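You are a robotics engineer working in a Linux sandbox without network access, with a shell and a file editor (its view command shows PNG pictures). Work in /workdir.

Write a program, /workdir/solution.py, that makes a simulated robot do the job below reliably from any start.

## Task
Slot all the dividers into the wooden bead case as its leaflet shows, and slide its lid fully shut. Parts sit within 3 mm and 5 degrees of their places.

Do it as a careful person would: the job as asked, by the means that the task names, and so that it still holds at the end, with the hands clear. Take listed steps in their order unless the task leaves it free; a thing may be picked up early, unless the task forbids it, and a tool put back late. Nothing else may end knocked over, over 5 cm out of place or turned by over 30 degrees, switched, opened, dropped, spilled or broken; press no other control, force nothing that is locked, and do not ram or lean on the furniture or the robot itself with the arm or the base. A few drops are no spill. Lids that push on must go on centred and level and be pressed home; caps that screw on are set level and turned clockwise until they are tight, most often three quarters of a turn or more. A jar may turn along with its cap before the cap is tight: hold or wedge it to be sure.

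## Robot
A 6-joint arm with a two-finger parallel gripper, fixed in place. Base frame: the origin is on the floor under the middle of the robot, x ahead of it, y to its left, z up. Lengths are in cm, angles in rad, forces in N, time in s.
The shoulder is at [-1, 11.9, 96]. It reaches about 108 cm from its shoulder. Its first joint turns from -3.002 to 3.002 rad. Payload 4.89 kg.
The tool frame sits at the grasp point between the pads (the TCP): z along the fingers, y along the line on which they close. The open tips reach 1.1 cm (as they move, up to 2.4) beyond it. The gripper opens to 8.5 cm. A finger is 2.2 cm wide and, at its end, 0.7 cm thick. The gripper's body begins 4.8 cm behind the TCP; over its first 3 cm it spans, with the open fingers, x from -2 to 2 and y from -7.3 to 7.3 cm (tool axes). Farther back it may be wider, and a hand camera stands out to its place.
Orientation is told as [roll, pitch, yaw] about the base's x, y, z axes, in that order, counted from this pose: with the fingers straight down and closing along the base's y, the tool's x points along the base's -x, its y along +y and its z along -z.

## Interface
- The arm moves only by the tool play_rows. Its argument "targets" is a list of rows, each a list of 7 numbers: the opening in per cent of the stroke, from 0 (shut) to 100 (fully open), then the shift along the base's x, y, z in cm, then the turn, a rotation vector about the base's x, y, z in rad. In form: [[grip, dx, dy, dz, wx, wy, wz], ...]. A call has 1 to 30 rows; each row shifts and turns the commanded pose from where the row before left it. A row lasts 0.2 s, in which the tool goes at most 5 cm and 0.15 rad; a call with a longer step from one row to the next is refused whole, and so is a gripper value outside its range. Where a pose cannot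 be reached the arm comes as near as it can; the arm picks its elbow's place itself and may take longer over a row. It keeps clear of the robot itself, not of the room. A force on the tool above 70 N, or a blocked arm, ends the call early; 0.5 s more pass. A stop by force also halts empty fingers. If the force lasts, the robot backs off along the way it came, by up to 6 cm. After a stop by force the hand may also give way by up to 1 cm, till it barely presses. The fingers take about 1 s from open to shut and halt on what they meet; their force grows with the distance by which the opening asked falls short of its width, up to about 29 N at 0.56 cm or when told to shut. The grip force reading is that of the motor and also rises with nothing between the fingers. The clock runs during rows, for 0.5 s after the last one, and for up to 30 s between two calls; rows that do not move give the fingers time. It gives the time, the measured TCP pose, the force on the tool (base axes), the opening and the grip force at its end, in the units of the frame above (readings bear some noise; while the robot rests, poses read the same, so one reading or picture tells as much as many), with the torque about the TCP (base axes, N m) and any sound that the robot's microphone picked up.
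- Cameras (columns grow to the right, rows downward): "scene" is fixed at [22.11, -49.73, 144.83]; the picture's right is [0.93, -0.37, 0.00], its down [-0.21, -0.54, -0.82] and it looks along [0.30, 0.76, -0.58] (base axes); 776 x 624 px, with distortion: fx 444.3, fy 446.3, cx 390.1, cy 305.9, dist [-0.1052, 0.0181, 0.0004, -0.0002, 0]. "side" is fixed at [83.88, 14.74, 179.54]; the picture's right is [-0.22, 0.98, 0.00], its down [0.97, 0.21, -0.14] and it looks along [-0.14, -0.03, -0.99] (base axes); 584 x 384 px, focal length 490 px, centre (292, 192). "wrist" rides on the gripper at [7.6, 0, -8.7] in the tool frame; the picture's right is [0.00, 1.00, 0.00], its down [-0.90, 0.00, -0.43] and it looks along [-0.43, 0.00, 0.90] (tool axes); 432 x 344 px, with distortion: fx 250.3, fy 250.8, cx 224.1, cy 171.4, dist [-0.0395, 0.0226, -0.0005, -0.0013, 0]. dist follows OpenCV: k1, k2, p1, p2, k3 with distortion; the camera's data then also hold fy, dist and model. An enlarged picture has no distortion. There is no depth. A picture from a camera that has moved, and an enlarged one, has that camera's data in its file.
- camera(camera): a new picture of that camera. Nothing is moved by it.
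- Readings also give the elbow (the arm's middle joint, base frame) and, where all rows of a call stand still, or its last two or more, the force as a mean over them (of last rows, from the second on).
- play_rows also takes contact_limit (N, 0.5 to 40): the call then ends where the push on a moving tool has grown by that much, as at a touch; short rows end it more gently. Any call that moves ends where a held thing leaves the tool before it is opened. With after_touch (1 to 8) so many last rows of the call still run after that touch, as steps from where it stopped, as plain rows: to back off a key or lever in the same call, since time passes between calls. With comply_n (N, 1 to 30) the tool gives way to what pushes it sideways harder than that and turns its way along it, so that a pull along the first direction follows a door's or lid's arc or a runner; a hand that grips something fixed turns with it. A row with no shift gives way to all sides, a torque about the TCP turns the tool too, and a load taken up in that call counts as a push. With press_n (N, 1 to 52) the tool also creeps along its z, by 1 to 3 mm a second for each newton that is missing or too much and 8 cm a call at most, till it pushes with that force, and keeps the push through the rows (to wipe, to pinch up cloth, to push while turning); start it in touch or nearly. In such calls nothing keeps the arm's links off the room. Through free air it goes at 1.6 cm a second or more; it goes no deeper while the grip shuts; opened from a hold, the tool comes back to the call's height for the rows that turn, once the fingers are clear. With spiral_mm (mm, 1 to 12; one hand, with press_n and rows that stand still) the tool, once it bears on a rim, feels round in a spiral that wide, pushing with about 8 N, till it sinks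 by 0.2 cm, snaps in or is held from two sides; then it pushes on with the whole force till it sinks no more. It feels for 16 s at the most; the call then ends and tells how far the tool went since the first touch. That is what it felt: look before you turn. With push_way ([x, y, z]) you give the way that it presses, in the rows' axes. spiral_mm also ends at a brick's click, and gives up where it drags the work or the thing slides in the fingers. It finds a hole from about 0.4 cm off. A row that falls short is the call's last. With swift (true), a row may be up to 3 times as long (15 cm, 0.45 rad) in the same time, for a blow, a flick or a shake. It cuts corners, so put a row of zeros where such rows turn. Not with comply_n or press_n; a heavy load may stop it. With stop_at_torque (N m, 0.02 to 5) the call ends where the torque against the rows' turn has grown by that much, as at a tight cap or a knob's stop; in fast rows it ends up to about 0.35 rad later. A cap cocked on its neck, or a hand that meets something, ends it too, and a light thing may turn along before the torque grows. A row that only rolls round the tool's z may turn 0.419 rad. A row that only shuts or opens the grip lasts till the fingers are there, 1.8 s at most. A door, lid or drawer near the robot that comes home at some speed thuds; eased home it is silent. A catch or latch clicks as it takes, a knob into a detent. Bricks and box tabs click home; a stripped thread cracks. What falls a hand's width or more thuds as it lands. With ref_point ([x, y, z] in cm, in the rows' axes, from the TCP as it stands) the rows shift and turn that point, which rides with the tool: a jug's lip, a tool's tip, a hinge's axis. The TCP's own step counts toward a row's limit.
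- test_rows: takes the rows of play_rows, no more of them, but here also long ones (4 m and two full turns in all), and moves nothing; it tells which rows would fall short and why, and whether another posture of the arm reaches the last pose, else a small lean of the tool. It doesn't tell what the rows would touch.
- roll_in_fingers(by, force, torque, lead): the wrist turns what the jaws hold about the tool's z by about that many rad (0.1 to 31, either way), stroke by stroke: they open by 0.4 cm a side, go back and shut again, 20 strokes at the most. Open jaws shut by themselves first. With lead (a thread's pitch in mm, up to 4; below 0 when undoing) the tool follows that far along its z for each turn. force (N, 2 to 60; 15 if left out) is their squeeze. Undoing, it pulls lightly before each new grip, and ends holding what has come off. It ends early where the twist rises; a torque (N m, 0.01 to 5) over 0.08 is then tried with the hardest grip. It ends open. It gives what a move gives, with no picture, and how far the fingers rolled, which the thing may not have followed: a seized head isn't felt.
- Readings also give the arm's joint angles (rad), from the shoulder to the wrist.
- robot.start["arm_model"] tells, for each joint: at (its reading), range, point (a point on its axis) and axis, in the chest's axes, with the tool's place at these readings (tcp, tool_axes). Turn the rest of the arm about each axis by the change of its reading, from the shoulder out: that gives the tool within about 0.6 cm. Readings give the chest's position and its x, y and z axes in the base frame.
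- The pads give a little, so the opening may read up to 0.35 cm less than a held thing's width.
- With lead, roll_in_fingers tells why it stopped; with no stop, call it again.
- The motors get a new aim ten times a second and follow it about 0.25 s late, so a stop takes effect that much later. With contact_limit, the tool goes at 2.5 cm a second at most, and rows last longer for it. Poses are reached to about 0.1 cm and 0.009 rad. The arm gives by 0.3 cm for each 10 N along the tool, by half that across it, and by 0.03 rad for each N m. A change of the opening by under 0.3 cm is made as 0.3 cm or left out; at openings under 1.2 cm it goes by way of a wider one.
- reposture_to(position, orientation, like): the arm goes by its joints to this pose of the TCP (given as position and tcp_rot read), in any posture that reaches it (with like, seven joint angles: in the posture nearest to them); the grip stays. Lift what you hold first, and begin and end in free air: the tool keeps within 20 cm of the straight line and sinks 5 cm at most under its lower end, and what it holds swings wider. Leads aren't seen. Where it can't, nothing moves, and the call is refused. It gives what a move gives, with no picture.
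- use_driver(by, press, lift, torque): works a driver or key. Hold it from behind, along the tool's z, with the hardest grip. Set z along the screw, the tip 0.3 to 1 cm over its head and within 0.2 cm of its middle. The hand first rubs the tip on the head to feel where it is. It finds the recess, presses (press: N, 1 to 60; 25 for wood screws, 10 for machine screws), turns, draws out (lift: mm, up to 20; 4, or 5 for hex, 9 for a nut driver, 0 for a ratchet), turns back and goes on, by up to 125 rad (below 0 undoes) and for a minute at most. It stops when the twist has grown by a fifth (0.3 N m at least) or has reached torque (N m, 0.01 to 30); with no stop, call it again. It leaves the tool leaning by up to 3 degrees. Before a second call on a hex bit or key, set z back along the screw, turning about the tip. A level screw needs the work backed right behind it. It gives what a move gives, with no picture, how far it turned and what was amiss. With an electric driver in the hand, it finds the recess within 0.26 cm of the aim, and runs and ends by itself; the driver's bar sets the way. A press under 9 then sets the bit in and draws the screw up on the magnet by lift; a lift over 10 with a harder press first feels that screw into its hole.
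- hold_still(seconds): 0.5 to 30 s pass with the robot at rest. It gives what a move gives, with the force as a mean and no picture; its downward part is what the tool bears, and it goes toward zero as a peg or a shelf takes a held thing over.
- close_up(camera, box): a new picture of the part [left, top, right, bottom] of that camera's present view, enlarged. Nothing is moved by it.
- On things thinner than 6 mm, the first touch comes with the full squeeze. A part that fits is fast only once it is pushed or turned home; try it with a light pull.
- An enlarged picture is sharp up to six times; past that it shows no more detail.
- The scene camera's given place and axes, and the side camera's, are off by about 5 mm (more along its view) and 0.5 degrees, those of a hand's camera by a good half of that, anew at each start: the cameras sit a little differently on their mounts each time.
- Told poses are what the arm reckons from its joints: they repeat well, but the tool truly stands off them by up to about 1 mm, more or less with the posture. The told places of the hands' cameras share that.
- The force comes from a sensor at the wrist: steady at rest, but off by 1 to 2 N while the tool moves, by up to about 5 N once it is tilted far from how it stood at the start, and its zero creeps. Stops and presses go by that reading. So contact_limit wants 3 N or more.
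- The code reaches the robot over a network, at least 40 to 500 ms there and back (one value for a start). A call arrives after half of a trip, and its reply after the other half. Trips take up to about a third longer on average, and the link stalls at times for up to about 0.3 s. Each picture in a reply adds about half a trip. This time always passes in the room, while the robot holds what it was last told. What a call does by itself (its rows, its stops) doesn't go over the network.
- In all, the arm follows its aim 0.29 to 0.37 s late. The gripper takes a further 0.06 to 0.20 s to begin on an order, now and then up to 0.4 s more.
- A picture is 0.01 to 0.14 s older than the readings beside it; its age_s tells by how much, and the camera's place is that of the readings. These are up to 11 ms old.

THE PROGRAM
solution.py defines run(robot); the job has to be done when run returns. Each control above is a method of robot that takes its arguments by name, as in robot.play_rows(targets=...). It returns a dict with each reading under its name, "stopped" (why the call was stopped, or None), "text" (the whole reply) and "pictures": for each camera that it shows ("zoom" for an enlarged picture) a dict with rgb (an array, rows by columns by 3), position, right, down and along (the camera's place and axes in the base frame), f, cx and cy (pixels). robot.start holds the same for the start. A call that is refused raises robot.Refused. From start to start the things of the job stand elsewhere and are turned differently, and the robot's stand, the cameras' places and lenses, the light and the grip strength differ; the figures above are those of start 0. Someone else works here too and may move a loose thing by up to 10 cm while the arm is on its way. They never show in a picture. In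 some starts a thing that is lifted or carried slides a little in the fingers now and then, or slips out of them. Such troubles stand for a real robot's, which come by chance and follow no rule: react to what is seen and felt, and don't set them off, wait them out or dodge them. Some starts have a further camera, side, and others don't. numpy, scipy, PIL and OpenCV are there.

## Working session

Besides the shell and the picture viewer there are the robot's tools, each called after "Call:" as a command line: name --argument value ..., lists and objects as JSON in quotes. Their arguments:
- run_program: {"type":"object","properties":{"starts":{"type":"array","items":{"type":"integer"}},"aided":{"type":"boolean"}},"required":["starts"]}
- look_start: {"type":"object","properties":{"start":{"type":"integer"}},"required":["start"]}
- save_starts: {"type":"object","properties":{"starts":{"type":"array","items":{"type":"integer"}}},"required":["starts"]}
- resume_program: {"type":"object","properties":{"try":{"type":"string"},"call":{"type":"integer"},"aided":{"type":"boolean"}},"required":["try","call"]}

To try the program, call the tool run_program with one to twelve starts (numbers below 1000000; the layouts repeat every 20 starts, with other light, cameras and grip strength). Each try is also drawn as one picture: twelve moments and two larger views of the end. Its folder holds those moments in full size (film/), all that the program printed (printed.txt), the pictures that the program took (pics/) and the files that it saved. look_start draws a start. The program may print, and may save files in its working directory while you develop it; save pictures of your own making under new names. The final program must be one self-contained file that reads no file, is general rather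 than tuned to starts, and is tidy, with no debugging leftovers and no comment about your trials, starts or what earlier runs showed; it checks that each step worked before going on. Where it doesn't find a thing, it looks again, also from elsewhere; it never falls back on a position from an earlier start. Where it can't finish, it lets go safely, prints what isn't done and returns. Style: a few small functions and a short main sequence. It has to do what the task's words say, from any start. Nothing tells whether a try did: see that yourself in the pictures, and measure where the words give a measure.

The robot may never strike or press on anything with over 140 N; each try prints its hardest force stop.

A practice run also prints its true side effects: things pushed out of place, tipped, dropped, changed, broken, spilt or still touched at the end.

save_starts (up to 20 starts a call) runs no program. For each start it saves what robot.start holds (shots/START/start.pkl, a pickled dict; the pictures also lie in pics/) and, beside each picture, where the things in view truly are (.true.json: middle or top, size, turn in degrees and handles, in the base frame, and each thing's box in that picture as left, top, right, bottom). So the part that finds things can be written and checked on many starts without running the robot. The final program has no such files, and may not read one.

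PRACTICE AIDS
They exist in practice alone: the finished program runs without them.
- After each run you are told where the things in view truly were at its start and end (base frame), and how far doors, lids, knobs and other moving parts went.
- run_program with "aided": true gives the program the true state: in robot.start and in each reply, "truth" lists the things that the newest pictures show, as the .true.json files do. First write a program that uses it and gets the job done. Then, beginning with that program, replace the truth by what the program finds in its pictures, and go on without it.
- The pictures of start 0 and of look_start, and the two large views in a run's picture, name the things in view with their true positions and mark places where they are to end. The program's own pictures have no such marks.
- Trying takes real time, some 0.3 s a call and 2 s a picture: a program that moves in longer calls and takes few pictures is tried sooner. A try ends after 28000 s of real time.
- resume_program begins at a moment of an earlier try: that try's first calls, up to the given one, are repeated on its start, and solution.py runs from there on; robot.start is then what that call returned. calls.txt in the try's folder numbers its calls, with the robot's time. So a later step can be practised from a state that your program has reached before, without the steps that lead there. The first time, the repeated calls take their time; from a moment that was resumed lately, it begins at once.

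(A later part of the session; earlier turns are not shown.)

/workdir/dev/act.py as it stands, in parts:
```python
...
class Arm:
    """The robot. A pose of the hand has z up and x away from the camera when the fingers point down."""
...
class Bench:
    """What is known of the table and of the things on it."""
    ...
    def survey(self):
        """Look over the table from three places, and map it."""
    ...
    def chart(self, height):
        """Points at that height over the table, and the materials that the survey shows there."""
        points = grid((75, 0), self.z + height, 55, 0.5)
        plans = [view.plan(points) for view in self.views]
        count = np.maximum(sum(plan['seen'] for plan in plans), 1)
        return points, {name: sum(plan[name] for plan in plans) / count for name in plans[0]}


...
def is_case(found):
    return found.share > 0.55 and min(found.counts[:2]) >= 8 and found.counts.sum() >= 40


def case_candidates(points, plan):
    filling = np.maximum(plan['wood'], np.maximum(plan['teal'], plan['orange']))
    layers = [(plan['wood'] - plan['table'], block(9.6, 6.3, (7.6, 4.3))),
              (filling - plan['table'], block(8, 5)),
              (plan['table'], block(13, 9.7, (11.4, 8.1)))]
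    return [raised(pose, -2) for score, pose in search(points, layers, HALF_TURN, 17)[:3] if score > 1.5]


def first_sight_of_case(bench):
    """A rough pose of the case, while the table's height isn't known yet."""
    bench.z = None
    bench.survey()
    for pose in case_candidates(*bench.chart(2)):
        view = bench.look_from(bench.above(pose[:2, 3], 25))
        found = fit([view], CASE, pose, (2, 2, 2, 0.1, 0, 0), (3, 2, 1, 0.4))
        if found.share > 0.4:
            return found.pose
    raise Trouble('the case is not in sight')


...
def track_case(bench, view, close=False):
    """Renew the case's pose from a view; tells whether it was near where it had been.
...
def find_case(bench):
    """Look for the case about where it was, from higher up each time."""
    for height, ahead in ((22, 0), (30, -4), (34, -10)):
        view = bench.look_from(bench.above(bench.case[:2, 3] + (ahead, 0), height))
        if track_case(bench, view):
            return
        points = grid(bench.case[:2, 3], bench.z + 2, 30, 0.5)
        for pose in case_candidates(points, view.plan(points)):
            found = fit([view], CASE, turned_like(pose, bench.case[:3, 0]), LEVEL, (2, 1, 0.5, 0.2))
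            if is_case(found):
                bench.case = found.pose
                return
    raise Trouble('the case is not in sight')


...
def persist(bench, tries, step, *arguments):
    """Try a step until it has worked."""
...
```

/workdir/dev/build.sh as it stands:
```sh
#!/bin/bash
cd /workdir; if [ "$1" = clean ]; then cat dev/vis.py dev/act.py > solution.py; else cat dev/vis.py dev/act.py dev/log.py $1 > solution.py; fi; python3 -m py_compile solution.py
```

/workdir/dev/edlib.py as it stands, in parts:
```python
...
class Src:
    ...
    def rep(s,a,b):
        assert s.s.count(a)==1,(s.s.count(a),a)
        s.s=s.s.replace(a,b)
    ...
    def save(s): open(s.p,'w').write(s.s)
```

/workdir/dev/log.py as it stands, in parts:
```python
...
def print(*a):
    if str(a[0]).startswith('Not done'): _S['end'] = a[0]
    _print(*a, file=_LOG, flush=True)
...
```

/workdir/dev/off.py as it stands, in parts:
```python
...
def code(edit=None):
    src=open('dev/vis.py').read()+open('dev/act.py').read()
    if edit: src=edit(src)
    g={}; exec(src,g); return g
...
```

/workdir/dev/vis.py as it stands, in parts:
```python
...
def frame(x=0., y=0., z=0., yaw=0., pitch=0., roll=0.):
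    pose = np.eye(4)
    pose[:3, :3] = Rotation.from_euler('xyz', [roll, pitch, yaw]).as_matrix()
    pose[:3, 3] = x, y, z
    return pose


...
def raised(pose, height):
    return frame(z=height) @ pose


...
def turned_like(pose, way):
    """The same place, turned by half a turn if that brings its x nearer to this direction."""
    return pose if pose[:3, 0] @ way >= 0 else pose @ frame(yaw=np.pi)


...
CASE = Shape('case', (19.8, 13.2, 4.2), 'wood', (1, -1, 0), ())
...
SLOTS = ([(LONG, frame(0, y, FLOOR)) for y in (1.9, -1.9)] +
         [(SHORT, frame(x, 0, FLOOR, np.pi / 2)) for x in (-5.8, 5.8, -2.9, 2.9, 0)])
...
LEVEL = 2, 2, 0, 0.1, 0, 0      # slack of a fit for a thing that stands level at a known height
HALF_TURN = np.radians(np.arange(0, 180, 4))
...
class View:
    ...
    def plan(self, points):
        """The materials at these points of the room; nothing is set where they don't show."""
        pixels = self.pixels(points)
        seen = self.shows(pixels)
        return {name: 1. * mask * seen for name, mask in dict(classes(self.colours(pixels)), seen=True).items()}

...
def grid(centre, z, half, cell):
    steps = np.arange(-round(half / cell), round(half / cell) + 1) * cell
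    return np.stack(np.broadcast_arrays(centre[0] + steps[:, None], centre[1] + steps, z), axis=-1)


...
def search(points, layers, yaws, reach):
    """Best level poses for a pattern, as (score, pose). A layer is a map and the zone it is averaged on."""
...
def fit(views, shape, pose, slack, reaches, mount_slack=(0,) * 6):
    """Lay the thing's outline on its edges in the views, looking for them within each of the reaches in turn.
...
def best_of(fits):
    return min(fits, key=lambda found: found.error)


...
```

View /workdir/runs/029_start235/film.png

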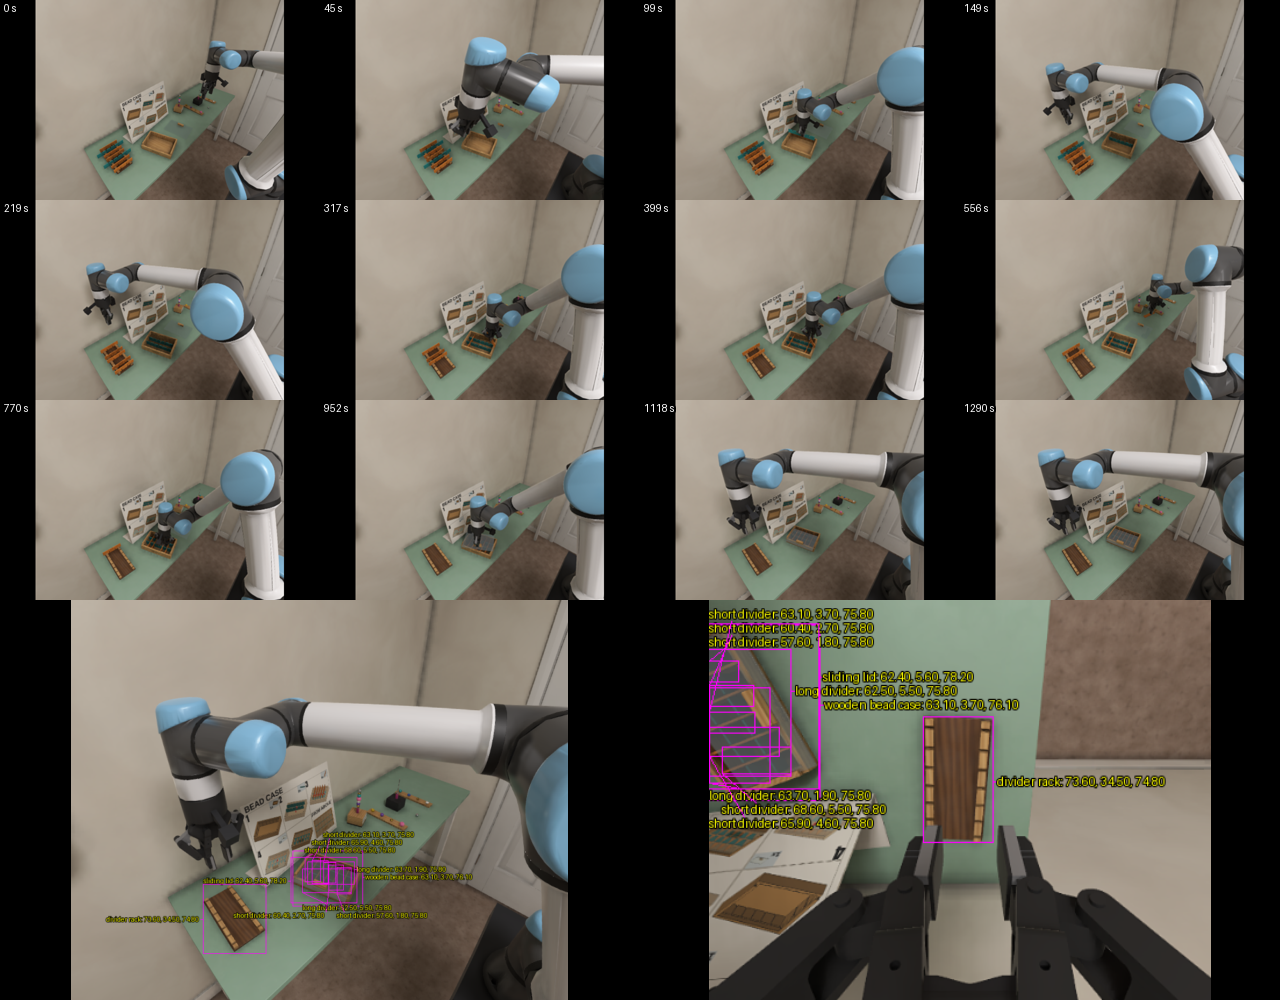

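```bash
cd /workdir && grep -n "LOCATE 9\|LOCATE 11" runs/029_start235/log.txt; awk '/LOCATE 9 /{f=1} f{print} /LOCATE 11 /{exit}' runs/029_start235/log.txt | cut -c1-230
```

```text
714:LOCATE 9 lid [63.65, -16.15, 75.43] [9.8, 0.3, -49.2] TRUE ([62.8, -12.1, 74.9], 12.0, 0)
803:LOCATE 11 lid [61.36, 9.31, 78.66] [19.8, 7.0, -50.2] TRUE ([62.7, 5.7, 78.2], -160.0, 0)
LOCATE 9 lid [63.65, -16.15, 75.43] [9.8, 0.3, -49.2] TRUE ([62.8, -12.1, 74.9], 12.0, 0)
    fit lid [63.6, -16.13, 74.45] [11.8, -2.2, -0.6] d [-0.04, 0.02, -0.02] [1.9, -2.5, -0.6] share 0.97 n [112, 36, 32] err 0.182 mount [-0.02, 0.11, -0.74] [0.1, -0.1, -0.3]
    fit lid [63.59, -16.13, 74.38] [11.7, 0.0, 0.0] d [-0.01, 0.01, 0.0] [-0.1, 0.0, 0.0] share 0.94 n [111, 35, 28] err 0.209 mount [-0.02, 0.11, -0.74] [0.1, -0.1, -0.3]
< sight_handle [63.59, -16.13, 74.38] [11.7, 0.0, 0.0]
< find_handle [63.59, -16.13, 74.38] [11.7, 0.0, 0.0]
HANDLE [7.58, 24.12, 0.3] [170.1, 0.0, 0.0]
> enter_lid
> take_handle
  434 t930.4 n30 [61.02, 9.12, 84.51] [0.007, 0.002, -2.054] F [-1.0, -0.1, -0.3] gap 2.88 
  435 t934.8 n18 [63.59, -16.08, 79.5] [0.005, 0.002, -2.932] F [-0.7, -0.3, 0.1] gap 2.88 
  436 t936.7 n6 [63.58, -16.07, 76.98] [0.005, 0.004, -2.932] F [-0.8, -0.1, 0.7] gap 2.88 
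  437 t938.4 n1 [63.57, -16.06, 76.99] [0.005, 0.004, -2.932] F [-0.7, 0.1, 0.6] gap 1.4 
< take_handle [0.01, 0.0, -2.61] [0.0, 0.0, 0.0]
  438 t940.2 n5 [63.57, -16.1, 78.98] [0.007, 0.004, -2.932] F [-1.5, 0.4, -1.2] gap 1.4 
  439 t947.0 n30 [61.03, 9.11, 84.5] [0.0, 0.0, -0.513] F [-1.5, -0.2, -1.4] gap 1.4 
  440 t950.0 n11 [59.38, 15.01, 91.26] [0.007, 0.0, 0.373] F [-1.0, 0.1, -1.5] gap 1.4 
  441 camera  CASE [61.8, 9.2] -158.0 0 HELD sliding lid [0.01, -3.9, -2.53] yaw -159.0 tilt 1
    fit case [61.77, 9.09, 74.08] [-158.5, 0.0, 0.0] d [-0.02, 0.01, 0.0] [-0.1, 0.0, 0.0] share 0.94 n [81, 66, 0] err 0.119
> true_up lid
  442 t951.7 n3 [58.9, 13.58, 83.7] [0.007, 0.002, 0.623] F [-0.6, 0.4, -0.6] gap 1.4 
  443 t954.0 n12 [58.88, 13.61, 81.66] [-0.002, 0.004, 0.623] F [-0.5, 0.4, 1.5] gap 1.4 stopped in row 8: the force on the tool changed by
  444 camera  CASE [61.8, 9.2] -158.0 0 HELD sliding lid [0.08, -3.87, -2.47] yaw -144.0 tilt 0
    fit lid [58.96, 13.67, 78.58] [35.7, 0.0, -0.1] d [0.05, 0.01, -0.0] [0.0, 0.0, -0.0] share 1.00 n [2, 6, 12] err 0.265
  445 t955.8 n1 [58.88, 13.61, 81.66] [-0.002, 0.004, 0.623] F [-0.8, 0.3, 0.3] gap 2.32 
  446 t956.8 n1 [58.96, 13.69, 81.25] [0.008, -0.003, 0.632] F [-0.4, 0.1, 0.3] gap 2.32 
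  447 t958.2 n1 [58.95, 13.69, 81.26] [0.008, -0.003, 0.63] F [-0.2, 0.3, 0.4] gap 1.4 
  448 t959.2 n1 [58.89, 13.62, 83.87] [0.009, -0.004, 0.632] F [-0.7, 0.2, -1.1] gap 1.4 
  449 t961.9 n12 [58.92, 13.67, 81.28] [0.009, -0.004, 0.632] F [-1.0, 0.5, 0.8] gap 1.4 stopped in row 10: the force on the tool changed b
  450 camera  CASE [61.8, 9.2] -158.0 0 HELD sliding lid [-0.12, -3.87, -2.14] yaw -144.0 tilt 0
    fit lid [58.88, 13.68, 78.58] [36.2, 0.0, 0.5] d [0.03, 0.01, 0.0] [-0.0, 0.0, 0.0] share 0.94 n [0, 6, 11] err 0.356
  451 t963.4 n2 [58.89, 13.67, 82.24] [0.009, -0.004, 0.632] F [-0.9, 0.1, -1.1] gap 1.4 
< true_up [-0.03, 0.01, -2.7] [-0.0, 0.2, -0.0]
  452 t965.2 n5 [55.7, 24.24, 83.45] [0.024, -0.006, 0.377] F [-0.2, -0.1, -0.8] gap 1.44 
  453 t967.0 n3 [55.79, 24.21, 81.27] [0.019, 0.0, 0.379] F [-0.5, 0.8, 1.4] gap 1.4 
  454 t968.0 n1 [55.79, 24.19, 81.22] [0.025, 0.002, 0.377] F [-0.5, 0.6, 1.5] gap 1.4 
  455 t969.0 n1 [55.77, 24.2, 81.22] [0.025, 0.0, 0.377] F [-0.5, 0.1, 1.4] gap 1.4 
  456 t975.8 n30 [57.62, 19.3, 80.4] [-0.005, -0.003, 0.375] F [-1.6, 0.5, 1.7] gap 1.4 
  457 t976.8 n1 [57.68, 19.1, 80.44] [-0.005, -0.003, 0.375] F [0.1, 1.1, -1.2] gap 1.4 
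  458 t978.0 n1 [57.69, 19.09, 80.32] [-0.005, -0.003, 0.375] F [-0.6, 0.3, 0.2] gap 2.32 
  459 t979.8 n5 [57.74, 19.11, 84.39] [-0.005, -0.003, 0.375] F [-0.7, 0.5, -0.6] gap 2.32 
> find_case
  460 t981.8 n6 [61.73, 9.02, 96.02] [-0.005, 0.0, 0.0] F [-0.7, 0.2, -0.5] gap 2.32 
  461 camera  CASE [62.8, 5.9] -159.0 0
    fit case [61.54, 9.01, 74.08] [-159.7, 0.0, 0.0] d [0.23, -0.01, 0.0] [-1.3, 0.0, 0.0] share 0.25 n [0, 37, 0] err 0.771
    search [(1.71, [62.8, 4.1], 20), (1.62, [72.8, 34.6], 176), (0.78, [85.8, -11.9], 104)]
    fit case [62.72, 5.81, 74.08] [-159.4, 0.0, 0.0] d [-0.56, -1.63, 0.0] [0.6, 0.0, 0.0] share 1.00 n [82, 50, 0] err 0.025
> find_handle
> sight_handle
  462 t985.3 n4 [57.7, 19.04, 97.99] [-0.009, 0.0, 0.0] F [-0.6, 0.0, -0.2] gap 2.32 
  463 camera  CASE [62.8, 5.9] -159.0 0
    search [(1.0, [58.0, 18.8], 20), (1.0, [58.3, 18.8], 20), (1.0, [58.3, 19.1], 20)]
  464 t988.4 n4 [63.39, 10.0, 94.95] [0.002, 0.005, 0.351] F [-0.8, 0.2, -0.2] gap 2.32 
  465 camera  CASE [62.8, 5.9] -159.0 0
  466 t991.3 n9 [56.49, 28.82, 94.93] [-0.002, -0.002, 0.349] F [-0.8, 0.3, -0.6] gap 2.32 
  467 camera  CASE [62.8, 5.9] -159.0 0
  468 t993.1 n3 [59.9, 19.35, 95.0] [0.002, 0.0, 0.349] F [-0.6, 1.0, -0.3] gap 2.32 
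  469 camera  CASE [62.8, 5.9] -159.0 0
LOCATE 10 lid [57.66, 19.05, 78.36] [20.3, 2.1, -45.9] TRUE ([59.0, 15.4, 78.1], -159.0, 2)
    fit lid [57.65, 18.98, 77.42] [-158.7, 0.9, 2.9] d [-0.0, 0.06, 0.02] [1.0, 3.0, 3.0] share 0.99 n [114, 36, 35] err 0.127 mount [-0.02, 0.11, -0.74] [0.1, -0.1, -0.3]
< sight_handle [57.65, 18.98, 77.42] [-158.7, 0.9, 2.9]
< find_handle [57.65, 18.98, 77.42] [-158.7, 0.9, 2.9]
HANDLE [0.12, -14.12, 3.34] [0.7, 0.9, 2.9]
> push_lid
  470 t996.9 n5 [57.72, 18.95, 82.42] [0.0, 0.004, 0.358] F [-0.9, 0.5, 0.6] gap 2.32 
  471 t998.7 n5 [57.73, 18.94, 80.41] [0.0, 0.004, 0.358] F [-0.4, 0.2, 0.2] gap 2.32 
  472 t1004.9 n27 [61.51, 8.96, 80.45] [0.0, 0.004, 0.358] F [-0.8, 1.0, 0.1] gap 2.32 
  473 t1005.9 n1 [61.36, 9.4, 80.43] [-0.001, 0.004, 0.358] F [-0.7, 0.0, 0.2] gap 2.32 
  474 t1007.7 n5 [61.3, 9.47, 84.39] [0.0, 0.004, 0.358] F [-0.6, -0.1, -0.6] gap 2.32 
> find_case
  475 t1009.5 n5 [62.63, 5.73, 96.0] [-0.005, 0.002, 0.002] F [-0.7, 0.1, -0.6] gap 2.32 
  476 camera  CASE [63.6, 3.4] -159.0 0
    fit case [62.66, 5.79, 74.08] [-159.8, 0.0, 0.0] d [0.06, -0.0, 0.0] [-0.4, 0.0, 0.0] share 0.27 n [0, 40, 0] err 0.746
    search [(1.3, [73.2, 34.3], 176), (1.06, [63.7, 1.8], 20), (0.77, [87.2, -15.7], 108)]
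  477 t1012.8 n3 [58.68, 5.75, 103.99] [-0.005, 0.0, 0.003] F [-0.6, 0.5, -0.4] gap 2.32 
  478 camera  CASE [63.6, 3.4] -159.0 0
    fit case [63.29, 4.12, 74.08] [-159.7, 0.0, 0.0] d [0.06, 1.78, 0.0] [-0.3, 0.0, 0.0] share 0.43 n [10, 46, 16] err 0.592
    search [(1.64, [73.2, 34.8], 176), (1.02, [63.7, 1.8], 20), (0.8, [87.2, -15.7], 124)]
    fit case [73.51, 36.24, 74.08] [176.5, 0.0, 0.0] d [-0.19, -1.45, 0.0] [0.5, 0.0, 0.0] share 0.56 n [50, 35, 7] err 0.477
> find_handle
> sight_handle
  479 t1016.1 n3 [61.32, 9.48, 98.05] [-0.007, 0.003, 0.003] F [-0.8, -0.1, 0.4] gap 2.32 
  480 camera  CASE [63.6, 3.4] -159.0 0
    search [(1.0, [61.6, 9.2], 24), (1.0, [61.9, 9.2], 12), (1.0, [62.2, 9.2], 20)]
  481 t1020.2 n10 [67.56, 0.82, 94.98] [0.0, 0.005, 0.419] F [-0.5, 0.5, -0.3] gap 2.32 
  482 camera  CASE [63.6, 3.4] -159.0 0
  483 t1023.2 n9 [59.4, 19.15, 95.02] [-0.002, 0.002, 0.419] F [-0.8, 0.5, 0.1] gap 2.32 
  484 camera  CASE [63.6, 3.4] -159.0 0
  485 t1024.9 n3 [63.51, 9.93, 95.02] [0.002, 0.002, 0.421] F [-0.9, 0.5, -0.4] gap 2.32 
  486 camera  CASE [63.6, 3.4] -159.0 0
LOCATE 11 lid [61.36, 9.31, 78.66] [19.8, 7.0, -50.2] TRUE ([62.7, 5.7, 78.2], -160.0, 0)
```

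```bash
cd /workdir && cat > /tmp/sh.py <<'E'
import re,glob,collections
rows=[]
for f in sorted(glob.glob('runs/02[4-9]_start*/log.txt')):
    ctx='';prev=''
    for l in open(f):
        if l.startswith('> '): ctx=l.split()[1]
        m=re.match(r'\s+fit case (\[.*?\]) (\[.*?\]) d (\[.*?\]) (\[.*?\]) share ([\d.]+) n (\[.*?\]) err ([\d.]+)',l)
        if m: rows.append((f,ctx,float(m[5]),eval(m[6]),float(m[7]),eval(m[3]),'search' in prev))
        prev=l
by=collections.defaultdict(list)
for r in rows: by[r[1]].append(r)
import numpy as np
for k,v in by.items():
    s=np.array([r[2] for r in v]); print(k,len(v),np.histogram(s,[0,.3,.4,.5,.55,.6,.65,.7,.75,.8,.9,1.01])[0])
for r in rows:
    if r[1]=='find_case' and r[2]<0.85: print(r)
E
python3 /tmp/sh.py
```

```text
calibrate 132 [ 8  0  0  0  0  4 10 10  8 19 73]
find_loose 142 [18  1  0  0  4  0  0  3 17 18 81]
slot_in 305 [  1   0   0   0   0   0   0  34   7  32 231]
find_case 209 [  2   1   4  11   9   0   0   0   0  10 172]
true_up 386 [  0   0   0   0   0  30   1   6   7  33 309]
take_handle 46 [ 5  0  1  1  0  1  0  2  5 17 14]
('runs/024_start141/log.txt', 'find_case', 0.33, [50, 0, 0], 0.682, [0.01, -1.27, 0.0], False)
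('runs/026_start207/log.txt', 'find_case', 0.82, [65, 96, 16], 0.195, [0.01, 0.45, 0.0], False)
('runs/029_start235/log.txt', 'find_case', 0.25, [0, 37, 0], 0.771, [0.23, -0.01, 0.0], False)
('runs/029_start235/log.txt', 'find_case', 0.27, [0, 40, 0], 0.746, [0.06, -0.0, 0.0], False)
('runs/029_start235/log.txt', 'find_case', 0.43, [10, 46, 16], 0.592, [0.06, 1.78, 0.0], False)
('runs/029_start235/log.txt', 'find_case', 0.56, [50, 35, 7], 0.477, [-0.19, -1.45, 0.0], True)
('runs/029_start235/log.txt', 'find_case', 0.55, [42, 33, 0], 0.509, [-0.06, -0.58, 0.0], False)
('runs/029_start235/log.txt', 'find_case', 0.55, [44, 31, 0], 0.501, [-0.01, -0.08, 0.0], False)
('runs/029_start235/log.txt', 'find_case', 0.55, [45, 33, 16], 0.526, [0.25, 0.1, 0.0], False)
('runs/029_start235/log.txt', 'find_case', 0.47, [35, 30, 7], 0.568, [0.19, 0.16, 0.0], False)
('runs/029_start235/log.txt', 'find_case', 0.55, [43, 32, 0], 0.502, [0.0, -0.06, 0.0], False)
('runs/029_start235/log.txt', 'find_case', 0.53, [44, 32, 16], 0.527, [0.27, 0.09, 0.0], False)
('runs/029_start235/log.txt', 'find_case', 0.51, [35, 31, 11], 0.548, [0.2, 0.17, 0.0], False)
('runs/029_start235/log.txt', 'find_case', 0.53, [42, 31, 0], 0.516, [-0.02, -0.08, 0.0], False)
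('runs/029_start235/log.txt', 'find_case', 0.56, [45, 34, 16], 0.518, [0.26, 0.09, 0.0], False)
('runs/029_start235/log.txt', 'find_case', 0.56, [43, 32, 0], 0.5, [-0.24, -0.16, 0.0], False)
('runs/029_start235/log.txt', 'find_case', 0.55, [44, 31, 0], 0.504, [-0.01, 0.01, 0.0], False)
('runs/029_start235/log.txt', 'find_case', 0.55, [46, 34, 16], 0.511, [0.22, 0.16, 0.0], False)
('runs/029_start235/log.txt', 'find_case', 0.53, [42, 30, 0], 0.514, [-0.21, -0.15, 0.0], False)
('runs/029_start235/log.txt', 'find_case', 0.52, [44, 29, 16], 0.527, [0.01, 0.01, 0.0], False)
('runs/029_start235/log.txt', 'find_case', 0.54, [44, 34, 15], 0.539, [-0.33, 0.94, 0.0], True)
('runs/029_start235/log.txt', 'find_case', 0.5, [35, 33, 8], 0.549, [-0.05, 0.1, 0.0], False)
('runs/029_start235/log.txt', 'find_case', 0.53, [43, 29, 0], 0.519, [-0.25, -0.17, 0.0], False)
('runs/029_start235/log.txt', 'find_case', 0.52, [43, 31, 14], 0.534, [-0.01, 0.01, 0.0], False)
('runs/029_start235/log.txt', 'find_case', 0.49, [35, 31, 8], 0.547, [-0.05, 0.1, 0.0], False)
('runs/029_start235/log.txt', 'find_case', 0.54, [42, 31, 0], 0.514, [-0.21, -0.15, 0.0], False)
('runs/029_start235/log.txt', 'find_case', 0.54, [44, 33, 15], 0.529, [-0.0, 0.02, 0.0], False)
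('runs/029_start235/log.txt', 'find_case', 0.49, [35, 32, 7], 0.549, [-0.05, 0.1, 0.0], False)
```

```bash
cd /workdir && cat dev/edlib.py && cat > /tmp/e.py <<'E'
import sys; sys.path.insert(0,'dev')
from edlib import Src
s=Src('dev/act.py')
s.rep('''    return [raised(pose, -2) for score, pose in search(points, layers, HALF_TURN, 17)[:3] if score > 1.5]''',
'''    return [raised(pose, -2) for score, pose in search(points, layers, HALF_TURN, 17)[:4] if score > least_score]''')
s.rep('def case_candidates(points, plan):','def case_candidates(points, plan, least_score):')
s.rep('case_candidates(*bench.chart(2)):','case_candidates(*bench.chart(2), 1.5):')
s.rep('''        if track_case(bench, view):
            return
        points = grid(bench.case[:2, 3], bench.z + 2, 30, 0.5)
        for pose in case_candidates(points, view.plan(points)):
            found = fit([view], CASE, turned_like(pose, bench.case[:3, 0]), LEVEL, (2, 1, 0.5, 0.2))
            if is_case(found):
                bench.case = found.pose
                return
''','''        points = grid(bench.case[:2, 3], bench.z + 2, 30, 0.5)
        others = [turned_like(pose, bench.case[:3, 0]) for pose in case_candidates(points, view.plan(points), 0)]
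        found = best_of([fit([view], CASE, bench.case, LEVEL, (1, 0.5, 0.2)),
                         *(fit([view], CASE, pose, LEVEL, (2, 1, 0.5, 0.2)) for pose in others)])
        if is_case(found) and found.share > 0.68:
            bench.case = found.pose
            return
''')
s.save()
E
python3 /tmp/e.py; grep -n "^  47[0-9] " runs/029_start235/log.txt | head -5; grep -n "^47[3-5]" runs/029_start235/calls.txt; cat dev/pic.py
```

```text
import re
class Src:
    def __init__(s,p): s.p=p; s.s=open(p).read()
    def rep(s,a,b):
        assert s.s.count(a)==1,(s.s.count(a),a)
        s.s=s.s.replace(a,b)
    def fn(s,name,new):
        i=s.s.index('\ndef '+name+'(')+1
        m=re.search(r'\n\n\n(?=\S)',s.s[i:])
        j=i+m.start() if m else len(s.s.rstrip('\n'))
        s.s=s.s[:i]+new.strip('\n')+s.s[j:] if new.strip() else s.s[:i]+s.s[j+3:]
    def save(s): open(s.p,'w').write(s.s)
777:  470 t996.9 n5 [57.72, 18.95, 82.42] [0.0, 0.004, 0.358] F [-0.9, 0.5, 0.6] gap 2.32 
778:  471 t998.7 n5 [57.73, 18.94, 80.41] [0.0, 0.004, 0.358] F [-0.4, 0.2, 0.2] gap 2.32 
779:  472 t1004.9 n27 [61.51, 8.96, 80.45] [0.0, 0.004, 0.358] F [-0.8, 1.0, 0.1] gap 2.32 
780:  473 t1005.9 n1 [61.36, 9.4, 80.43] [-0.001, 0.004, 0.358] F [-0.7, 0.0, 0.2] gap 2.32 
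781:  474 t1007.7 n5 [61.3, 9.47, 84.39] [0.0, 0.004, 0.358] F [-0.6, -0.1, -0.6] gap 2.32 
473:473 1005.9 s play_rows
474:474 1007.7 s play_rows
475:475 1009.5 s play_rows
import sys,glob
def pic(run,call):
    cams=[int(l.split()[0]) for l in open(run+'/calls.txt') if l.split()[-1]=='camera']
    fs=sorted((f for f in glob.glob(run+'/pics/*_wrist.png') if not f.split('/')[-1].startswith('000')),key=lambda f:int(f.split('/')[-1].split('_')[0]))
    return fs[cams.index(call)] if len(fs)==len(cams) else (len(fs),len(cams))
if __name__=='__main__':
    print(*[pic('runs/'+a.split(':')[0],int(a.split(':')[1])) for a in sys.argv[1:]])
```

```bash
cd /workdir && cat > dev/res.py <<'E'
import sys,re
# usage: res.py run call  -> writes dev/inj_res.py that goes on with the lid from that moment
run,call=sys.argv[1],int(sys.argv[2])
mount=case=None
for l in open(f'runs/{run}/log.txt'):
    m=re.match(r'  (\d+) ',l)
    if m and int(m[1])>call: break
    m=re.match(r'\s+fit case (\[.*?\]) (\[.*?\]) d .* share ([\d.]+) n .*? err [\d.]+( mount (\[.*?\]) (\[.*?\]))?',l)
    if m and float(m[3])>0.7:
        case=eval(m[1]),eval(m[2])
        if m[4]: mount=eval(m[5]),eval(m[6])
open('dev/inj_res.py','w').write(f'''
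def _run(robot):
    bench = Bench(Arm(robot))
    bench.case = frame(*{case[0]}, *np.radians({case[1]})); bench.z = bench.case[2, 3]; bench.room = bench.case
    bench.arm.mount = frame(*{mount[0]}, *np.radians({mount[1]}))
    bench.seated = list(SLOTS)
    bench.survey()
    persist(bench, 10, shut_lid)
''')
print(case,mount)
E
python3 dev/res.py 029_start235 474 && dev/build.sh dev/inj_res.py; cat dev/mont.py; python3 dev/pic.py 029_start235:461 029_start235:463 029_start235:476 029_start235:480
```

```text
([62.72, 5.81, 74.08], [-159.4, 0.0, 0.0]) ([-0.02, 0.11, -0.74], [0.1, -0.1, -0.3])
import sys
from PIL import Image
out=sys.argv[1]; c=int(sys.argv[2]); sc=float(sys.argv[3])
ims=[Image.open(f).convert('RGB') for f in sys.argv[4:]]
ims=[i.resize((int(i.width*sc),int(i.height*sc)),Image.LANCZOS) for i in ims]
W=max(i.width for i in ims);H=max(i.height for i in ims)
M=Image.new('RGB',(W*c,H*((len(ims)+c-1)//c)))
for k,i in enumerate(ims): M.paste(i,(k%c*W,k//c*H))
M.save(out)
runs/029_start235/pics/511_wrist.png runs/029_start235/pics/513_wrist.png runs/029_start235/pics/527_wrist.png runs/029_start235/pics/531_wrist.png
```

Call:
resume_program --try "029_start235" --call 474 --aided true

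```text
start 235: the program ran to its end; ended at 1149 s after 67 calls; force stops 0; side effects: none; picture: runs/030_start235/film.png
truly, at the start (base frame, cm): wooden bead case middle [61.7, 9.2, 76.1], turned -158.0 degrees; long divider middle [71.4, 34.2, 76.0], turned -91.0 degrees; long divider middle [80.4, 34.1, 76.0], turned -91.0 degrees; short divider middle [65.4, 34.3, 76.0], turned -91.0 degrees; short divider middle [68.4, 34.3, 76.0], turned -91.0 degrees; short divider middle [74.4, 34.2, 76.0], turned -91.0 degrees; short divider middle [77.4, 34.1, 76.0], turned -91.0 degrees; short divider middle [83.4, 34.1, 76.0], turned -91.0 degrees; sliding lid middle [62.8, -12.1, 74.9], turned 12.0 degrees; pink melon bead middle [60.1, -41.0, 75.8], turned -90.0 degrees; gold spacer bead middle [65.3, -41.0, 75.4], turned -90.0 degrees; sample stand middle [77.1, -30.5, 82.3], turned -70.0 degrees; case leaflet middle [83.0, 1.0, 88.9], turned -83.0 degrees; pin board middle [67.9, -41.0, 74.7], turned -90.0 degrees; purple round bead middle [70.5, -41.0, 75.7], turned -90.0 degrees
truly, at the end (base frame, cm): wooden bead case middle [63.7, 3.1, 76.1], turned -160.0 degrees; long divider middle [64.4, 1.3, 75.8], turned 20.0 degrees; long divider middle [63.0, 4.9, 75.8], turned 20.0 degrees; short divider middle [69.2, 5.1, 75.8], turned -70.0 degrees; short divider middle [58.2, 1.1, 75.8], turned -70.0 degrees; short divider middle [66.5, 4.1, 75.8], turned 110.0 degrees; short divider middle [61.0, 2.1, 75.8], turned -70.0 degrees; short divider middle [63.7, 3.2, 75.8], turned -70.0 degrees; sliding lid middle [63.6, 3.4, 78.2], turned -160.0 degrees; case leaflet middle [83.0, 1.0, 88.9], turned -83.0 degrees; divider rack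 middle [73.6, 34.5, 74.8], turned -93.0 degrees
FINISHED
0 troubles
```

```bash
cd /workdir && for d in runs/02[5679]_start*; do echo -n "$(basename $d): "; grep "^HANDLE" $d/log.txt | awk -F'[][,]' '{ if ($4>2.5) printf "(%s,%s,%s|%s,%s) ", $2,$3,$4,$6,$8}'; echo; done
```

```text
025_start160: (-6.99, -8.18, 3.59|-87.8, -2.8) (0.05, -10.88, 3.54|0.4, -0.5) (0.04, -4.26, 3.62|0.3, -0.6) 
025_start163: (0.96, 7.04, 4.33|-61.7, -8.6) (-0.08, -10.95, 3.55|-0.4, 1.3) (0.0, -4.28, 3.6|-0.2, 0.2) 
025_start166: (-5.97, 5.46, 4.88|-55.2, -11.2) (-3.6, -2.17, 4.49|-41.0, -1.6) (0.02, -10.9, 3.51|-0.2, -1.3) (0.04, -4.28, 3.56|-0.2, -0.3) 
025_start169: (-0.99, -7.72, 3.31|-176.9, -14.2) (-1.31, -8.01, 3.19|-177.8, -14.8) (1.84, -0.45, 4.11|-169.4, 2.6) (1.26, -0.39, 4.48|-85.1, 1.2) (0.04, -10.92, 3.46|-0.0, 0.7) (-0.0, -4.24, 3.57|-0.2, 1.1) 
025_start172: (11.26, 8.22, 3.79|-59.9, -17.5) (0.02, -11.14, 3.49|-0.2, 2.0) (0.01, -4.28, 3.6|-0.1, 0.5) 
025_start177: (16.09, -6.11, 2.81|146.6, 0.1) (0.05, -11.02, 3.47|0.1, 2.2) (-0.0, -4.24, 3.55|0.1, 1.3) 
026_start200: (0.16, -10.89, 3.56|0.9, 0.3) (0.05, -4.31, 3.64|-0.0, -0.6) 
026_start201: (0.04, -10.97, 3.57|-1.0, 0.7) (0.02, -4.32, 3.6|0.1, 0.9) 
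026_start202: (-0.05, -10.93, 3.58|-0.3, -1.0) (-0.03, -4.29, 3.66|-0.2, -1.8) 
026_start203: (-0.07, -11.06, 3.52|0.1, 0.9) (-0.01, -4.26, 3.6|0.2, 0.4) 
026_start204: (-0.06, -11.05, 3.55|0.5, 1.2) (-0.03, -4.21, 3.61|-0.1, 1.3) 
026_start205: (0.04, -10.85, 3.55|-0.2, 0.3) (0.04, -4.27, 3.58|0.1, -1.3) 
026_start206: (0.04, -10.91, 3.52|0.3, 0.4) (-0.01, -4.28, 3.58|-0.0, -0.5) 
026_start207: (0.1, -10.76, 3.56|0.6, 1.7) (0.06, -4.22, 3.58|0.0, -0.2) 
026_start208: (0.04, -11.0, 3.52|-0.0, 2.5) (-0.01, -4.27, 3.67|-0.1, -1.0) 
026_start209: (0.1, -11.01, 3.52|0.6, -0.8) (0.08, -4.28, 3.6|0.2, -1.4) 
027_start210: (0.08, -10.96, 3.48|0.3, 1.5) (0.08, -4.28, 3.53|-0.1, 0.3) 
027_start211: (-0.1, -10.93, 3.5|-0.2, 2.4) (-0.02, -4.27, 3.59|0.1, -0.2) 
027_start212: (-0.02, -10.92, 3.5|0.1, 1.4) (-0.06, -4.26, 3.53|0.0, 0.6) 
027_start213: (-0.06, -11.06, 3.49|-0.1, 0.2) (-0.03, -4.33, 3.61|-0.1, -2.6) 
027_start214: (0.06, -10.99, 3.52|0.2, 0.7) (0.05, -4.29, 3.59|-0.0, -0.7) 
027_start215: (-0.03, -10.98, 3.51|-0.9, 0.9) (-0.05, -4.3, 3.57|0.1, 1.2) 
027_start216: (0.07, -11.08, 3.54|0.2, 1.1) (0.03, -4.27, 3.61|0.0, -0.9) 
027_start217: (-0.01, -11.08, 3.46|-0.7, 2.5) (0.0, -4.19, 3.52|-0.3, 2.1) 
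027_start218: (-0.02, -10.84, 3.5|-0.5, 0.7) (0.01, -4.28, 3.59|-0.3, 0.3) 
027_start219: (0.02, -10.74, 3.56|-0.3, -0.1) (0.01, -4.25, 3.57|-0.2, 1.6) 
029_start220: (0.04, -10.9, 3.55|0.5, 0.4) (0.04, -4.27, 3.6|0.2, -0.6) 
029_start231: (0.03, -10.96, 3.53|-1.0, 2.8) (0.01, -4.34, 3.62|0.0, -4.3) 
029_start235: (0.12, -14.12, 3.34|0.7, 2.9) (10.54, 27.59, 3.63|23.8, 1.3) (10.62, 28.13, 3.61|23.8, 0.9) (10.41, 27.95, 3.7|23.2, -0.6) (10.65, 28.26, 3.64|23.2, -0.0) (10.47, 28.04, 3.68|22.4, -2.2) 
029_start239: (-0.02, -10.88, 3.48|0.0, 3.2) (-0.01, -4.31, 3.51|-0.1, -0.3) 
```

```bash
cd /workdir && awk '/^> fill_slot long/{n++} n==2{print} n==3{exit}' runs/029_start220/log.txt | cut -c1-220 | tail -42
```

```text
< take_divider [1.51, 0.0, -2.95] [0.0, 0.0, 0.0]
> slot_in long divider
  74 t167.8 n30 [74.43, 29.72, 84.34] [0.003, 0.002, 1.154] F [0.9, -0.1, 0.7] gap 0.28 
  75 t171.1 n13 [77.21, 3.95, 84.29] [0.003, 0.002, 1.532] F [-0.7, -0.3, 0.0] gap 0.28 
  76 camera  CASE [75.5, 5.5] 88.0 0 HELD long divider [1.46, -0.04, -1.49] yaw 88.0 tilt 0
    fit case [75.55, 5.45, 73.94] [87.9, 0.0, 0.0] d [0.01, -0.08, 0.0] [0.1, 0.0, 0.0] share 0.91 n [63, 44, 0] err 0.153
> true_up long divider
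  77 t173.5 n7 [73.18, 9.01, 83.68] [-0.002, 0.002, 0.751] F [1.0, -0.5, -0.4] gap 0.28 
  78 t175.9 n12 [73.18, 8.99, 81.36] [0.0, -0.007, 0.754] F [0.1, 0.0, 0.7] gap 0.28 stopped in row 9: the force on the tool changed by
  79 camera  CASE [75.5, 5.5] 88.0 0 HELD long divider [1.5, -0.03, -1.77] yaw 43.0 tilt 0
    fit long divider [74.3, 10.05, 78.14] [43.3, 0.0, 0.0] d [-0.03, 0.01, 0.0] [0.1, 0.0, 0.0] share 0.98 n [30, 6, 11] err 0.110
  80 t177.2 n2 [73.16, 8.96, 82.33] [-0.004, 0.0, 0.746] F [-0.2, 0.0, -0.2] gap 0.28 
< true_up [1.52, 0.01, -3.23] [0.1, 0.4, 0.0]
  81 camera  CASE [75.5, 5.5] 88.0 0 HELD long divider [1.54, -0.0, -1.73] yaw 43.0 tilt 0
    fit long divider [74.28, 10.03, 79.1] [42.9, 0.4, -0.2] d [-0.03, 0.03, 0.0] [-0.0, 0.0, -0.0] share 0.98 n [30, 6, 11] err 0.110
NOTCH long divider [2.6999999999999997] 0.41
  82 t179.3 n5 [77.04, 3.9, 82.35] [0.0, 0.0, 1.274] F [0.1, 0.1, -0.1] gap 0.28 
  83 camera  CASE [75.5, 5.5] 88.0 0 HELD long divider [1.47, -0.03, -1.75] yaw 73.0 tilt 0
    fit long divider [77.46, 5.35, 79.12] [73.1, 0.4, 0.0] d [-0.06, 0.02, -0.0] [-0.0, 0.0, -0.0] share 0.98 n [30, 6, 11] err 0.074
    fit case [75.53, 5.46, 73.94] [87.9, 0.0, 0.0] d [0.01, 0.01, 0.0] [0.1, 0.0, 0.0] share 0.94 n [66, 37, 0] err 0.105
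  84 t180.4 n1 [77.03, 3.89, 81.97] [0.0, 0.0, 1.276] F [0.3, 0.2, 0.1] gap 0.28 
  85 t181.4 n1 [77.03, 3.89, 81.96] [0.0, 0.0, 1.276] F [0.3, 0.1, 0.0] gap 0.28 
  86 t182.3 n1 [77.03, 3.87, 81.97] [-0.002, -0.009, 1.284] F [0.5, 0.3, -0.1] gap 0.28 
  87 t185.1 n10 [77.21, 3.8, 80.83] [0.002, 0.001, 1.386] F [0.1, 0.0, 0.2] gap 0.28 
  88 t187.6 n10 [77.22, 3.79, 80.35] [0.002, -0.007, 1.386] F [-0.1, -0.4, 0.9] gap 0.28 stopped in row 9: the force on the tool changed by
  89 t189.5 n6 [77.39, 3.87, 80.36] [0.002, 0.005, 1.529] F [0.0, -0.2, -0.1] gap 0.28 
  90 camera  CASE [75.5, 5.5] 88.0 0 HELD long divider [1.54, -0.05, -1.75] yaw 88.0 tilt 1
    fit long divider [77.4, 5.33, 77.12] [87.7, 0.7, 0.1] d [-0.08, 0.02, 0.0] [-0.1, 0.0, -0.0] share 0.98 n [30, 6, 11] err 0.099
    fit case [75.5, 5.44, 73.94] [87.9, 0.0, 0.0] d [-0.02, 0.03, 0.0] [-0.1, 0.0, 0.0] share 0.92 n [52, 44, 0] err 0.149
  91 t190.6 n1 [77.39, 3.87, 80.37] [0.002, 0.005, 1.529] F [-0.2, -0.2, 0.1] gap 0.28 
  92 t191.6 n1 [77.38, 3.88, 80.35] [-0.001, -0.003, 1.529] F [0.2, 0.2, 0.0] gap 0.28 
  93 t195.7 n17 [77.43, 3.9, 77.58] [-0.002, -0.007, 1.531] F [-0.1, 0.6, 1.2] gap 0.28 stopped in row 17: the force on the tool changed b
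  94 t197.5 n1 [77.43, 3.9, 77.58] [-0.002, -0.007, 1.531] F [-0.3, 0.5, 0.9] gap 1.27 
  95 t199.1 n4 [77.37, 3.89, 81.05] [-0.002, -0.007, 1.529] F [0.1, 0.0, -0.4] gap 1.27 
> press_home long divider
  96 t200.7 n1 [77.02, 6.06, 81.06] [0.0, 0.0, 1.536] F [0.4, -0.1, -0.3] gap 0.0 
  97 t201.7 n1 [77.02, 6.06, 81.05] [0.0, 0.0, 1.536] F [0.5, 0.1, -0.3] gap 0.0 
  98 t204.7 n11 [77.01, 6.05, 78.98] [0.0, 0.0, 1.536] F [0.0, -0.2, 0.7] gap 0.0 
  99 t205.7 n1 [76.99, 6.05, 79.92] [0.0, 0.0, 1.536] F [0.2, 0.0, 0.2] gap 0.0 
< press_home -0.54
! TROUBLE in fill_slot the long divider isn't seated
  100 t207.4 n5 [77.0, 6.12, 84.46] [0.0, 0.0, 1.536] F [0.2, 0.0, -0.9] gap 1.27 
```

```bash
cd /workdir && cat runs/02[4-9]_start*/log.txt | grep "^< press_home" | awk '{print $3}' | sort -n | uniq -c | awk '{printf "%s:%s ", $2,$1}'; echo; grep -l "isn't seated" runs/0*/log.txt; awk '/^> press_home/{n++} n==2{print} /LOCATE 1 /{exit}' runs/029_start220/log.txt | cut -c1-200 | tail -18
```

```text
-0.54:1 -0.05:1 -0.04:8 -0.03:22 -0.02:55 -0.01:66 -0.0:5 0.0:63 0.01:45 0.02:9 0.03:6 0.04:3 0.05:1 
runs/029_start220/log.txt
  99 t205.7 n1 [76.99, 6.05, 79.92] [0.0, 0.0, 1.536] F [0.2, 0.0, 0.2] gap 0.0 
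< press_home -0.54
! TROUBLE in fill_slot the long divider isn't seated
  100 t207.4 n5 [77.0, 6.12, 84.46] [0.0, 0.0, 1.536] F [0.2, 0.0, -0.9] gap 1.27 
> fill_slot long divider
> pick_up long divider
> find_loose long divider
  101 t211.8 n18 [77.07, 6.11, 98.99] [-0.003, -0.002, 0.002] F [0.5, 0.8, -0.6] gap 1.27 
  102 camera  CASE [75.8, 5.4] 88.0 0
    fit case [75.78, 5.44, 73.94] [87.6, 0.0, 0.0] d [0.0, -0.27, 0.0] [-0.2, 0.0, 0.0] share 0.99 n [100, 98, 0] err 0.026
    search [(1.22, [78.0, 5.5], 88), (0.0, [77.7, -18.2], 88), (0.0, [77.7, -23.9], 88)]
  103 t217.7 n18 [84.72, 6.93, 94.97] [0.002, -0.001, 1.534] F [0.1, 0.7, 0.0] gap 1.27 
  104 camera  CASE [75.8, 5.4] 88.0 0
  105 t219.6 n5 [68.12, 7.88, 94.96] [-0.004, -0.002, 1.534] F [0.9, 0.1, -0.4] gap 1.27 
  106 camera  CASE [75.8, 5.4] 88.0 0
  107 t221.1 n3 [78.05, 7.58, 94.93] [0.002, -0.002, 1.534] F [-0.1, -0.1, -0.6] gap 1.27 
  108 camera  CASE [75.8, 5.4] 88.0 0
LOCATE 1 long divider [77.66, 5.38, 76.27] [87.8, 0.3, 7.0] TRUE ([77.7, 5.4, 75.8], 88.0, 0)
```

```bash
cd /workdir && awk '/LOCATE 2 /{f=1} f{print} /LOCATE 7 /{exit}' runs/029_start220/log.txt | grep -v "camera\|search\|fit case\|^>" | cut -c1-170
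```

```text
LOCATE 2 short divider [69.99, 33.6, 76.37] [-107.4, -2.7, -37.6] TRUE ([69.7, 33.8, 76.0], -108.0, 0)
  170 t337.0 n5 [70.0, 33.56, 80.98] [0.002, 0.005, -1.882] F [0.4, -0.1, 0.2] gap 3.01 
  171 t340.0 n24 [70.05, 33.58, 79.09] [0.003, 0.005, -1.882] F [-0.1, -0.1, 1.6] gap 3.01 stopped in row 12: the force on the tool changed b
  172 t341.0 n1 [70.06, 33.58, 79.09] [0.003, 0.005, -1.882] F [0.0, -0.1, 1.6] gap 3.01 
! TROUBLE in pick_up the fingers missed the short divider
  173 t342.9 n6 [70.02, 33.57, 84.43] [-0.002, 0.002, -1.876] F [0.2, 0.1, 0.2] gap 3.01 
  174 t347.9 n21 [69.99, 33.58, 98.91] [-0.002, 0.002, 0.003] F [0.2, -0.4, 0.6] gap 3.01 
  176 t355.1 n22 [59.56, 34.75, 94.92] [0.0, 0.0, -1.878] F [0.7, -0.6, -0.2] gap 3.01 
  178 t357.1 n6 [78.56, 28.57, 94.96] [-0.004, -0.002, -1.878] F [0.3, 0.3, -0.4] gap 3.01 
  180 t358.6 n3 [69.08, 31.69, 94.94] [0.0, -0.002, -1.878] F [0.4, 0.5, 0.5] gap 3.01 
LOCATE 3 short divider [70.03, 33.7, 76.22] [-107.8, 3.3, -38.5] TRUE ([69.7, 33.8, 76.0], -108.0, 0)
  182 t362.1 n5 [70.17, 34.2, 81.01] [-0.004, -0.002, -1.878] F [0.7, 0.6, 0.0] gap 3.01 
  183 t365.0 n25 [70.19, 34.23, 79.11] [-0.002, -0.002, -1.878] F [0.0, 0.1, 1.0] gap 3.01 stopped in row 12: the force on the tool changed b
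  184 t366.0 n1 [70.2, 34.22, 79.11] [-0.002, -0.002, -1.878] F [0.3, 0.2, 0.8] gap 3.01 
! TROUBLE in pick_up the fingers missed the short divider
  185 t368.0 n6 [70.18, 34.22, 84.47] [-0.002, -0.002, -1.878] F [-0.2, -0.9, -0.7] gap 3.01 
  186 t373.0 n21 [70.14, 34.16, 98.9] [0.0, 0.0, 0.002] F [0.3, -0.7, -0.7] gap 3.01 
  188 t379.8 n22 [59.68, 35.36, 94.93] [-0.002, 0.005, -1.887] F [0.4, -0.4, 0.3] gap 3.01 
  190 t381.9 n6 [78.69, 29.12, 94.97] [-0.002, 0.0, -1.887] F [-0.1, 0.4, -0.7] gap 3.01 
  192 t383.4 n3 [69.16, 32.23, 94.93] [0.003, 0.002, -1.886] F [0.6, -0.9, -0.2] gap 3.01 
LOCATE 4 short divider [70.0, 33.82, 76.29] [-107.7, -2.8, -35.4] TRUE ([69.7, 33.8, 76.0], -108.0, 0)
  194 t387.7 n5 [69.92, 33.83, 82.71] [-0.002, -0.002, -1.878] F [0.4, 0.2, 0.7] gap 0.0 
  195 t391.9 n30 [69.94, 33.8, 79.72] [-0.002, -0.002, -1.878] F [0.3, -0.5, 0.9] gap 0.0 stopped in row 18: the force on the tool changed b
  196 t395.6 n15 [68.94, 30.59, 79.71] [0.0, 0.002, -1.878] F [0.7, 1.4, 4.2] gap 0.0 
! TROUBLE in pick_up the short divider lies out of grasp
  197 t397.4 n5 [68.84, 30.51, 84.24] [-0.002, -0.002, -1.878] F [-0.6, 0.1, -0.3] gap 0.0 
  198 t402.6 n22 [68.88, 30.54, 98.79] [-0.002, -0.002, -0.005] F [0.3, -0.2, 0.0] gap 0.0 
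  200 t409.8 n23 [59.65, 34.96, 94.77] [0.0, -0.002, -1.885] F [0.5, -0.3, -0.2] gap 0.0 
  202 t411.9 n6 [78.63, 28.75, 94.77] [-0.003, -0.004, -1.885] F [-0.5, -0.5, 0.1] gap 0.0 
  204 t413.4 n3 [69.15, 31.88, 94.78] [0.0, -0.003, -1.885] F [-0.2, -0.3, -0.6] gap 0.0 
LOCATE 5 short divider [69.97, 33.7, 76.04] [-107.3, 2.4, -35.1] TRUE ([69.7, 33.7, 76.0], -108.0, 0)
  206 t416.6 n5 [69.07, 30.74, 80.88] [-0.005, -0.005, -1.876] F [0.8, 0.2, 0.7] gap 2.88 
  207 t419.4 n26 [69.11, 30.75, 79.13] [-0.004, -0.005, -1.876] F [0.3, 0.4, 0.9] gap 2.88 stopped in row 11: the force on the tool changed b
  208 t420.4 n1 [69.12, 30.74, 79.14] [-0.004, -0.005, -1.876] F [0.3, 0.3, 0.6] gap 2.88 
! TROUBLE in pick_up the fingers missed the short divider
  209 t422.4 n6 [69.04, 30.76, 84.41] [-0.002, 0.005, -1.876] F [0.0, -0.2, -1.7] gap 2.88 
  210 t427.3 n21 [68.98, 30.76, 98.87] [0.0, 0.003, 0.004] F [0.3, -0.4, -0.6] gap 2.88 
  212 t434.2 n23 [59.66, 35.2, 94.9] [0.003, 0.005, -1.882] F [0.1, -0.4, -0.4] gap 2.88 
  214 t436.3 n6 [78.67, 29.02, 94.86] [-0.002, 0.003, -1.881] F [0.5, -0.1, -0.8] gap 2.88 
  216 t437.8 n3 [69.15, 32.15, 94.91] [0.004, 0.006, -1.881] F [0.7, -0.6, 0.2] gap 2.88 
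LOCATE 6 short divider [70.02, 33.51, 75.99] [-107.0, -3.5, -33.0] TRUE ([69.7, 33.7, 76.0], -108.0, 0)
  218 t441.4 n5 [71.54, 38.91, 81.02] [0.002, -0.056, -1.868] F [0.1, -0.2, 0.2] gap 2.88 
  219 t445.4 n16 [71.55, 38.9, 77.83] [0.003, -0.056, -1.868] F [-0.2, 0.0, 1.2] gap 2.88 
  220 t447.0 n1 [71.52, 38.91, 77.89] [0.002, -0.056, -1.869] F [-2.0, 0.6, 3.0] gap 0.31 
  221 t448.7 n5 [71.51, 38.87, 79.77] [0.003, -0.056, -1.868] F [0.5, 0.2, -0.6] gap 0.28 
  222 t456.6 n30 [72.37, 8.82, 84.34] [0.007, 0.005, 0.419] F [0.9, 0.2, -0.6] gap 0.28 
  223 t461.1 n19 [68.34, -31.18, 82.9] [-0.599, 0.005, 0.42] F [0.7, -1.0, 0.0] gap 0.28 
  224 t465.4 n27 [68.36, -31.2, 78.04] [-0.597, 0.005, 0.42] F [0.3, -0.1, 0.4] gap 0.28 stopped in row 18: the force on the tool changed b
  225 t466.3 n1 [68.39, -31.22, 78.64] [-0.597, 0.005, 0.42] F [0.2, -0.4, 0.0] gap 0.28 
  226 t467.5 n1 [68.38, -31.22, 78.64] [-0.597, 0.005, 0.42] F [0.0, -0.1, 0.2] gap 1.49 
  227 t469.0 n4 [67.46, -29.2, 81.91] [-0.597, 0.005, 0.42] F [0.3, -0.7, 0.1] gap 1.49 
! TROUBLE in pick_up the short divider isn't held upright
  228 t471.2 n6 [67.41, -29.16, 84.56] [0.0, -0.002, 0.42] F [0.9, -0.9, -0.2] gap 1.49 
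  229 t477.9 n30 [68.4, -29.16, 96.09] [0.0, -0.005, 0.002] F [0.1, -0.7, -0.1] gap 1.49 
  230 t478.9 n1 [67.47, -29.16, 99.0] [0.0, -0.005, 0.002] F [0.4, -0.9, -0.4] gap 1.49 
  232 t482.1 n4 [75.05, -38.29, 94.95] [0.004, 0.0, 0.347] F [0.5, -0.3, 0.2] gap 1.49 
  234 t484.6 n8 [70.77, -20.89, 94.96] [0.0, -0.002, 0.348] F [0.3, 0.2, -0.4] gap 1.49 
  236 t486.1 n3 [74.14, -30.33, 95.0] [0.003, -0.002, 0.345] F [0.1, 0.1, -0.3] gap 1.49 
LOCATE 7 short divider [73.81, -30.8, 74.08] [18.7, 0.2, -87.6] TRUE ([73.7, -30.8, 74.1], 19.0, 90)
```

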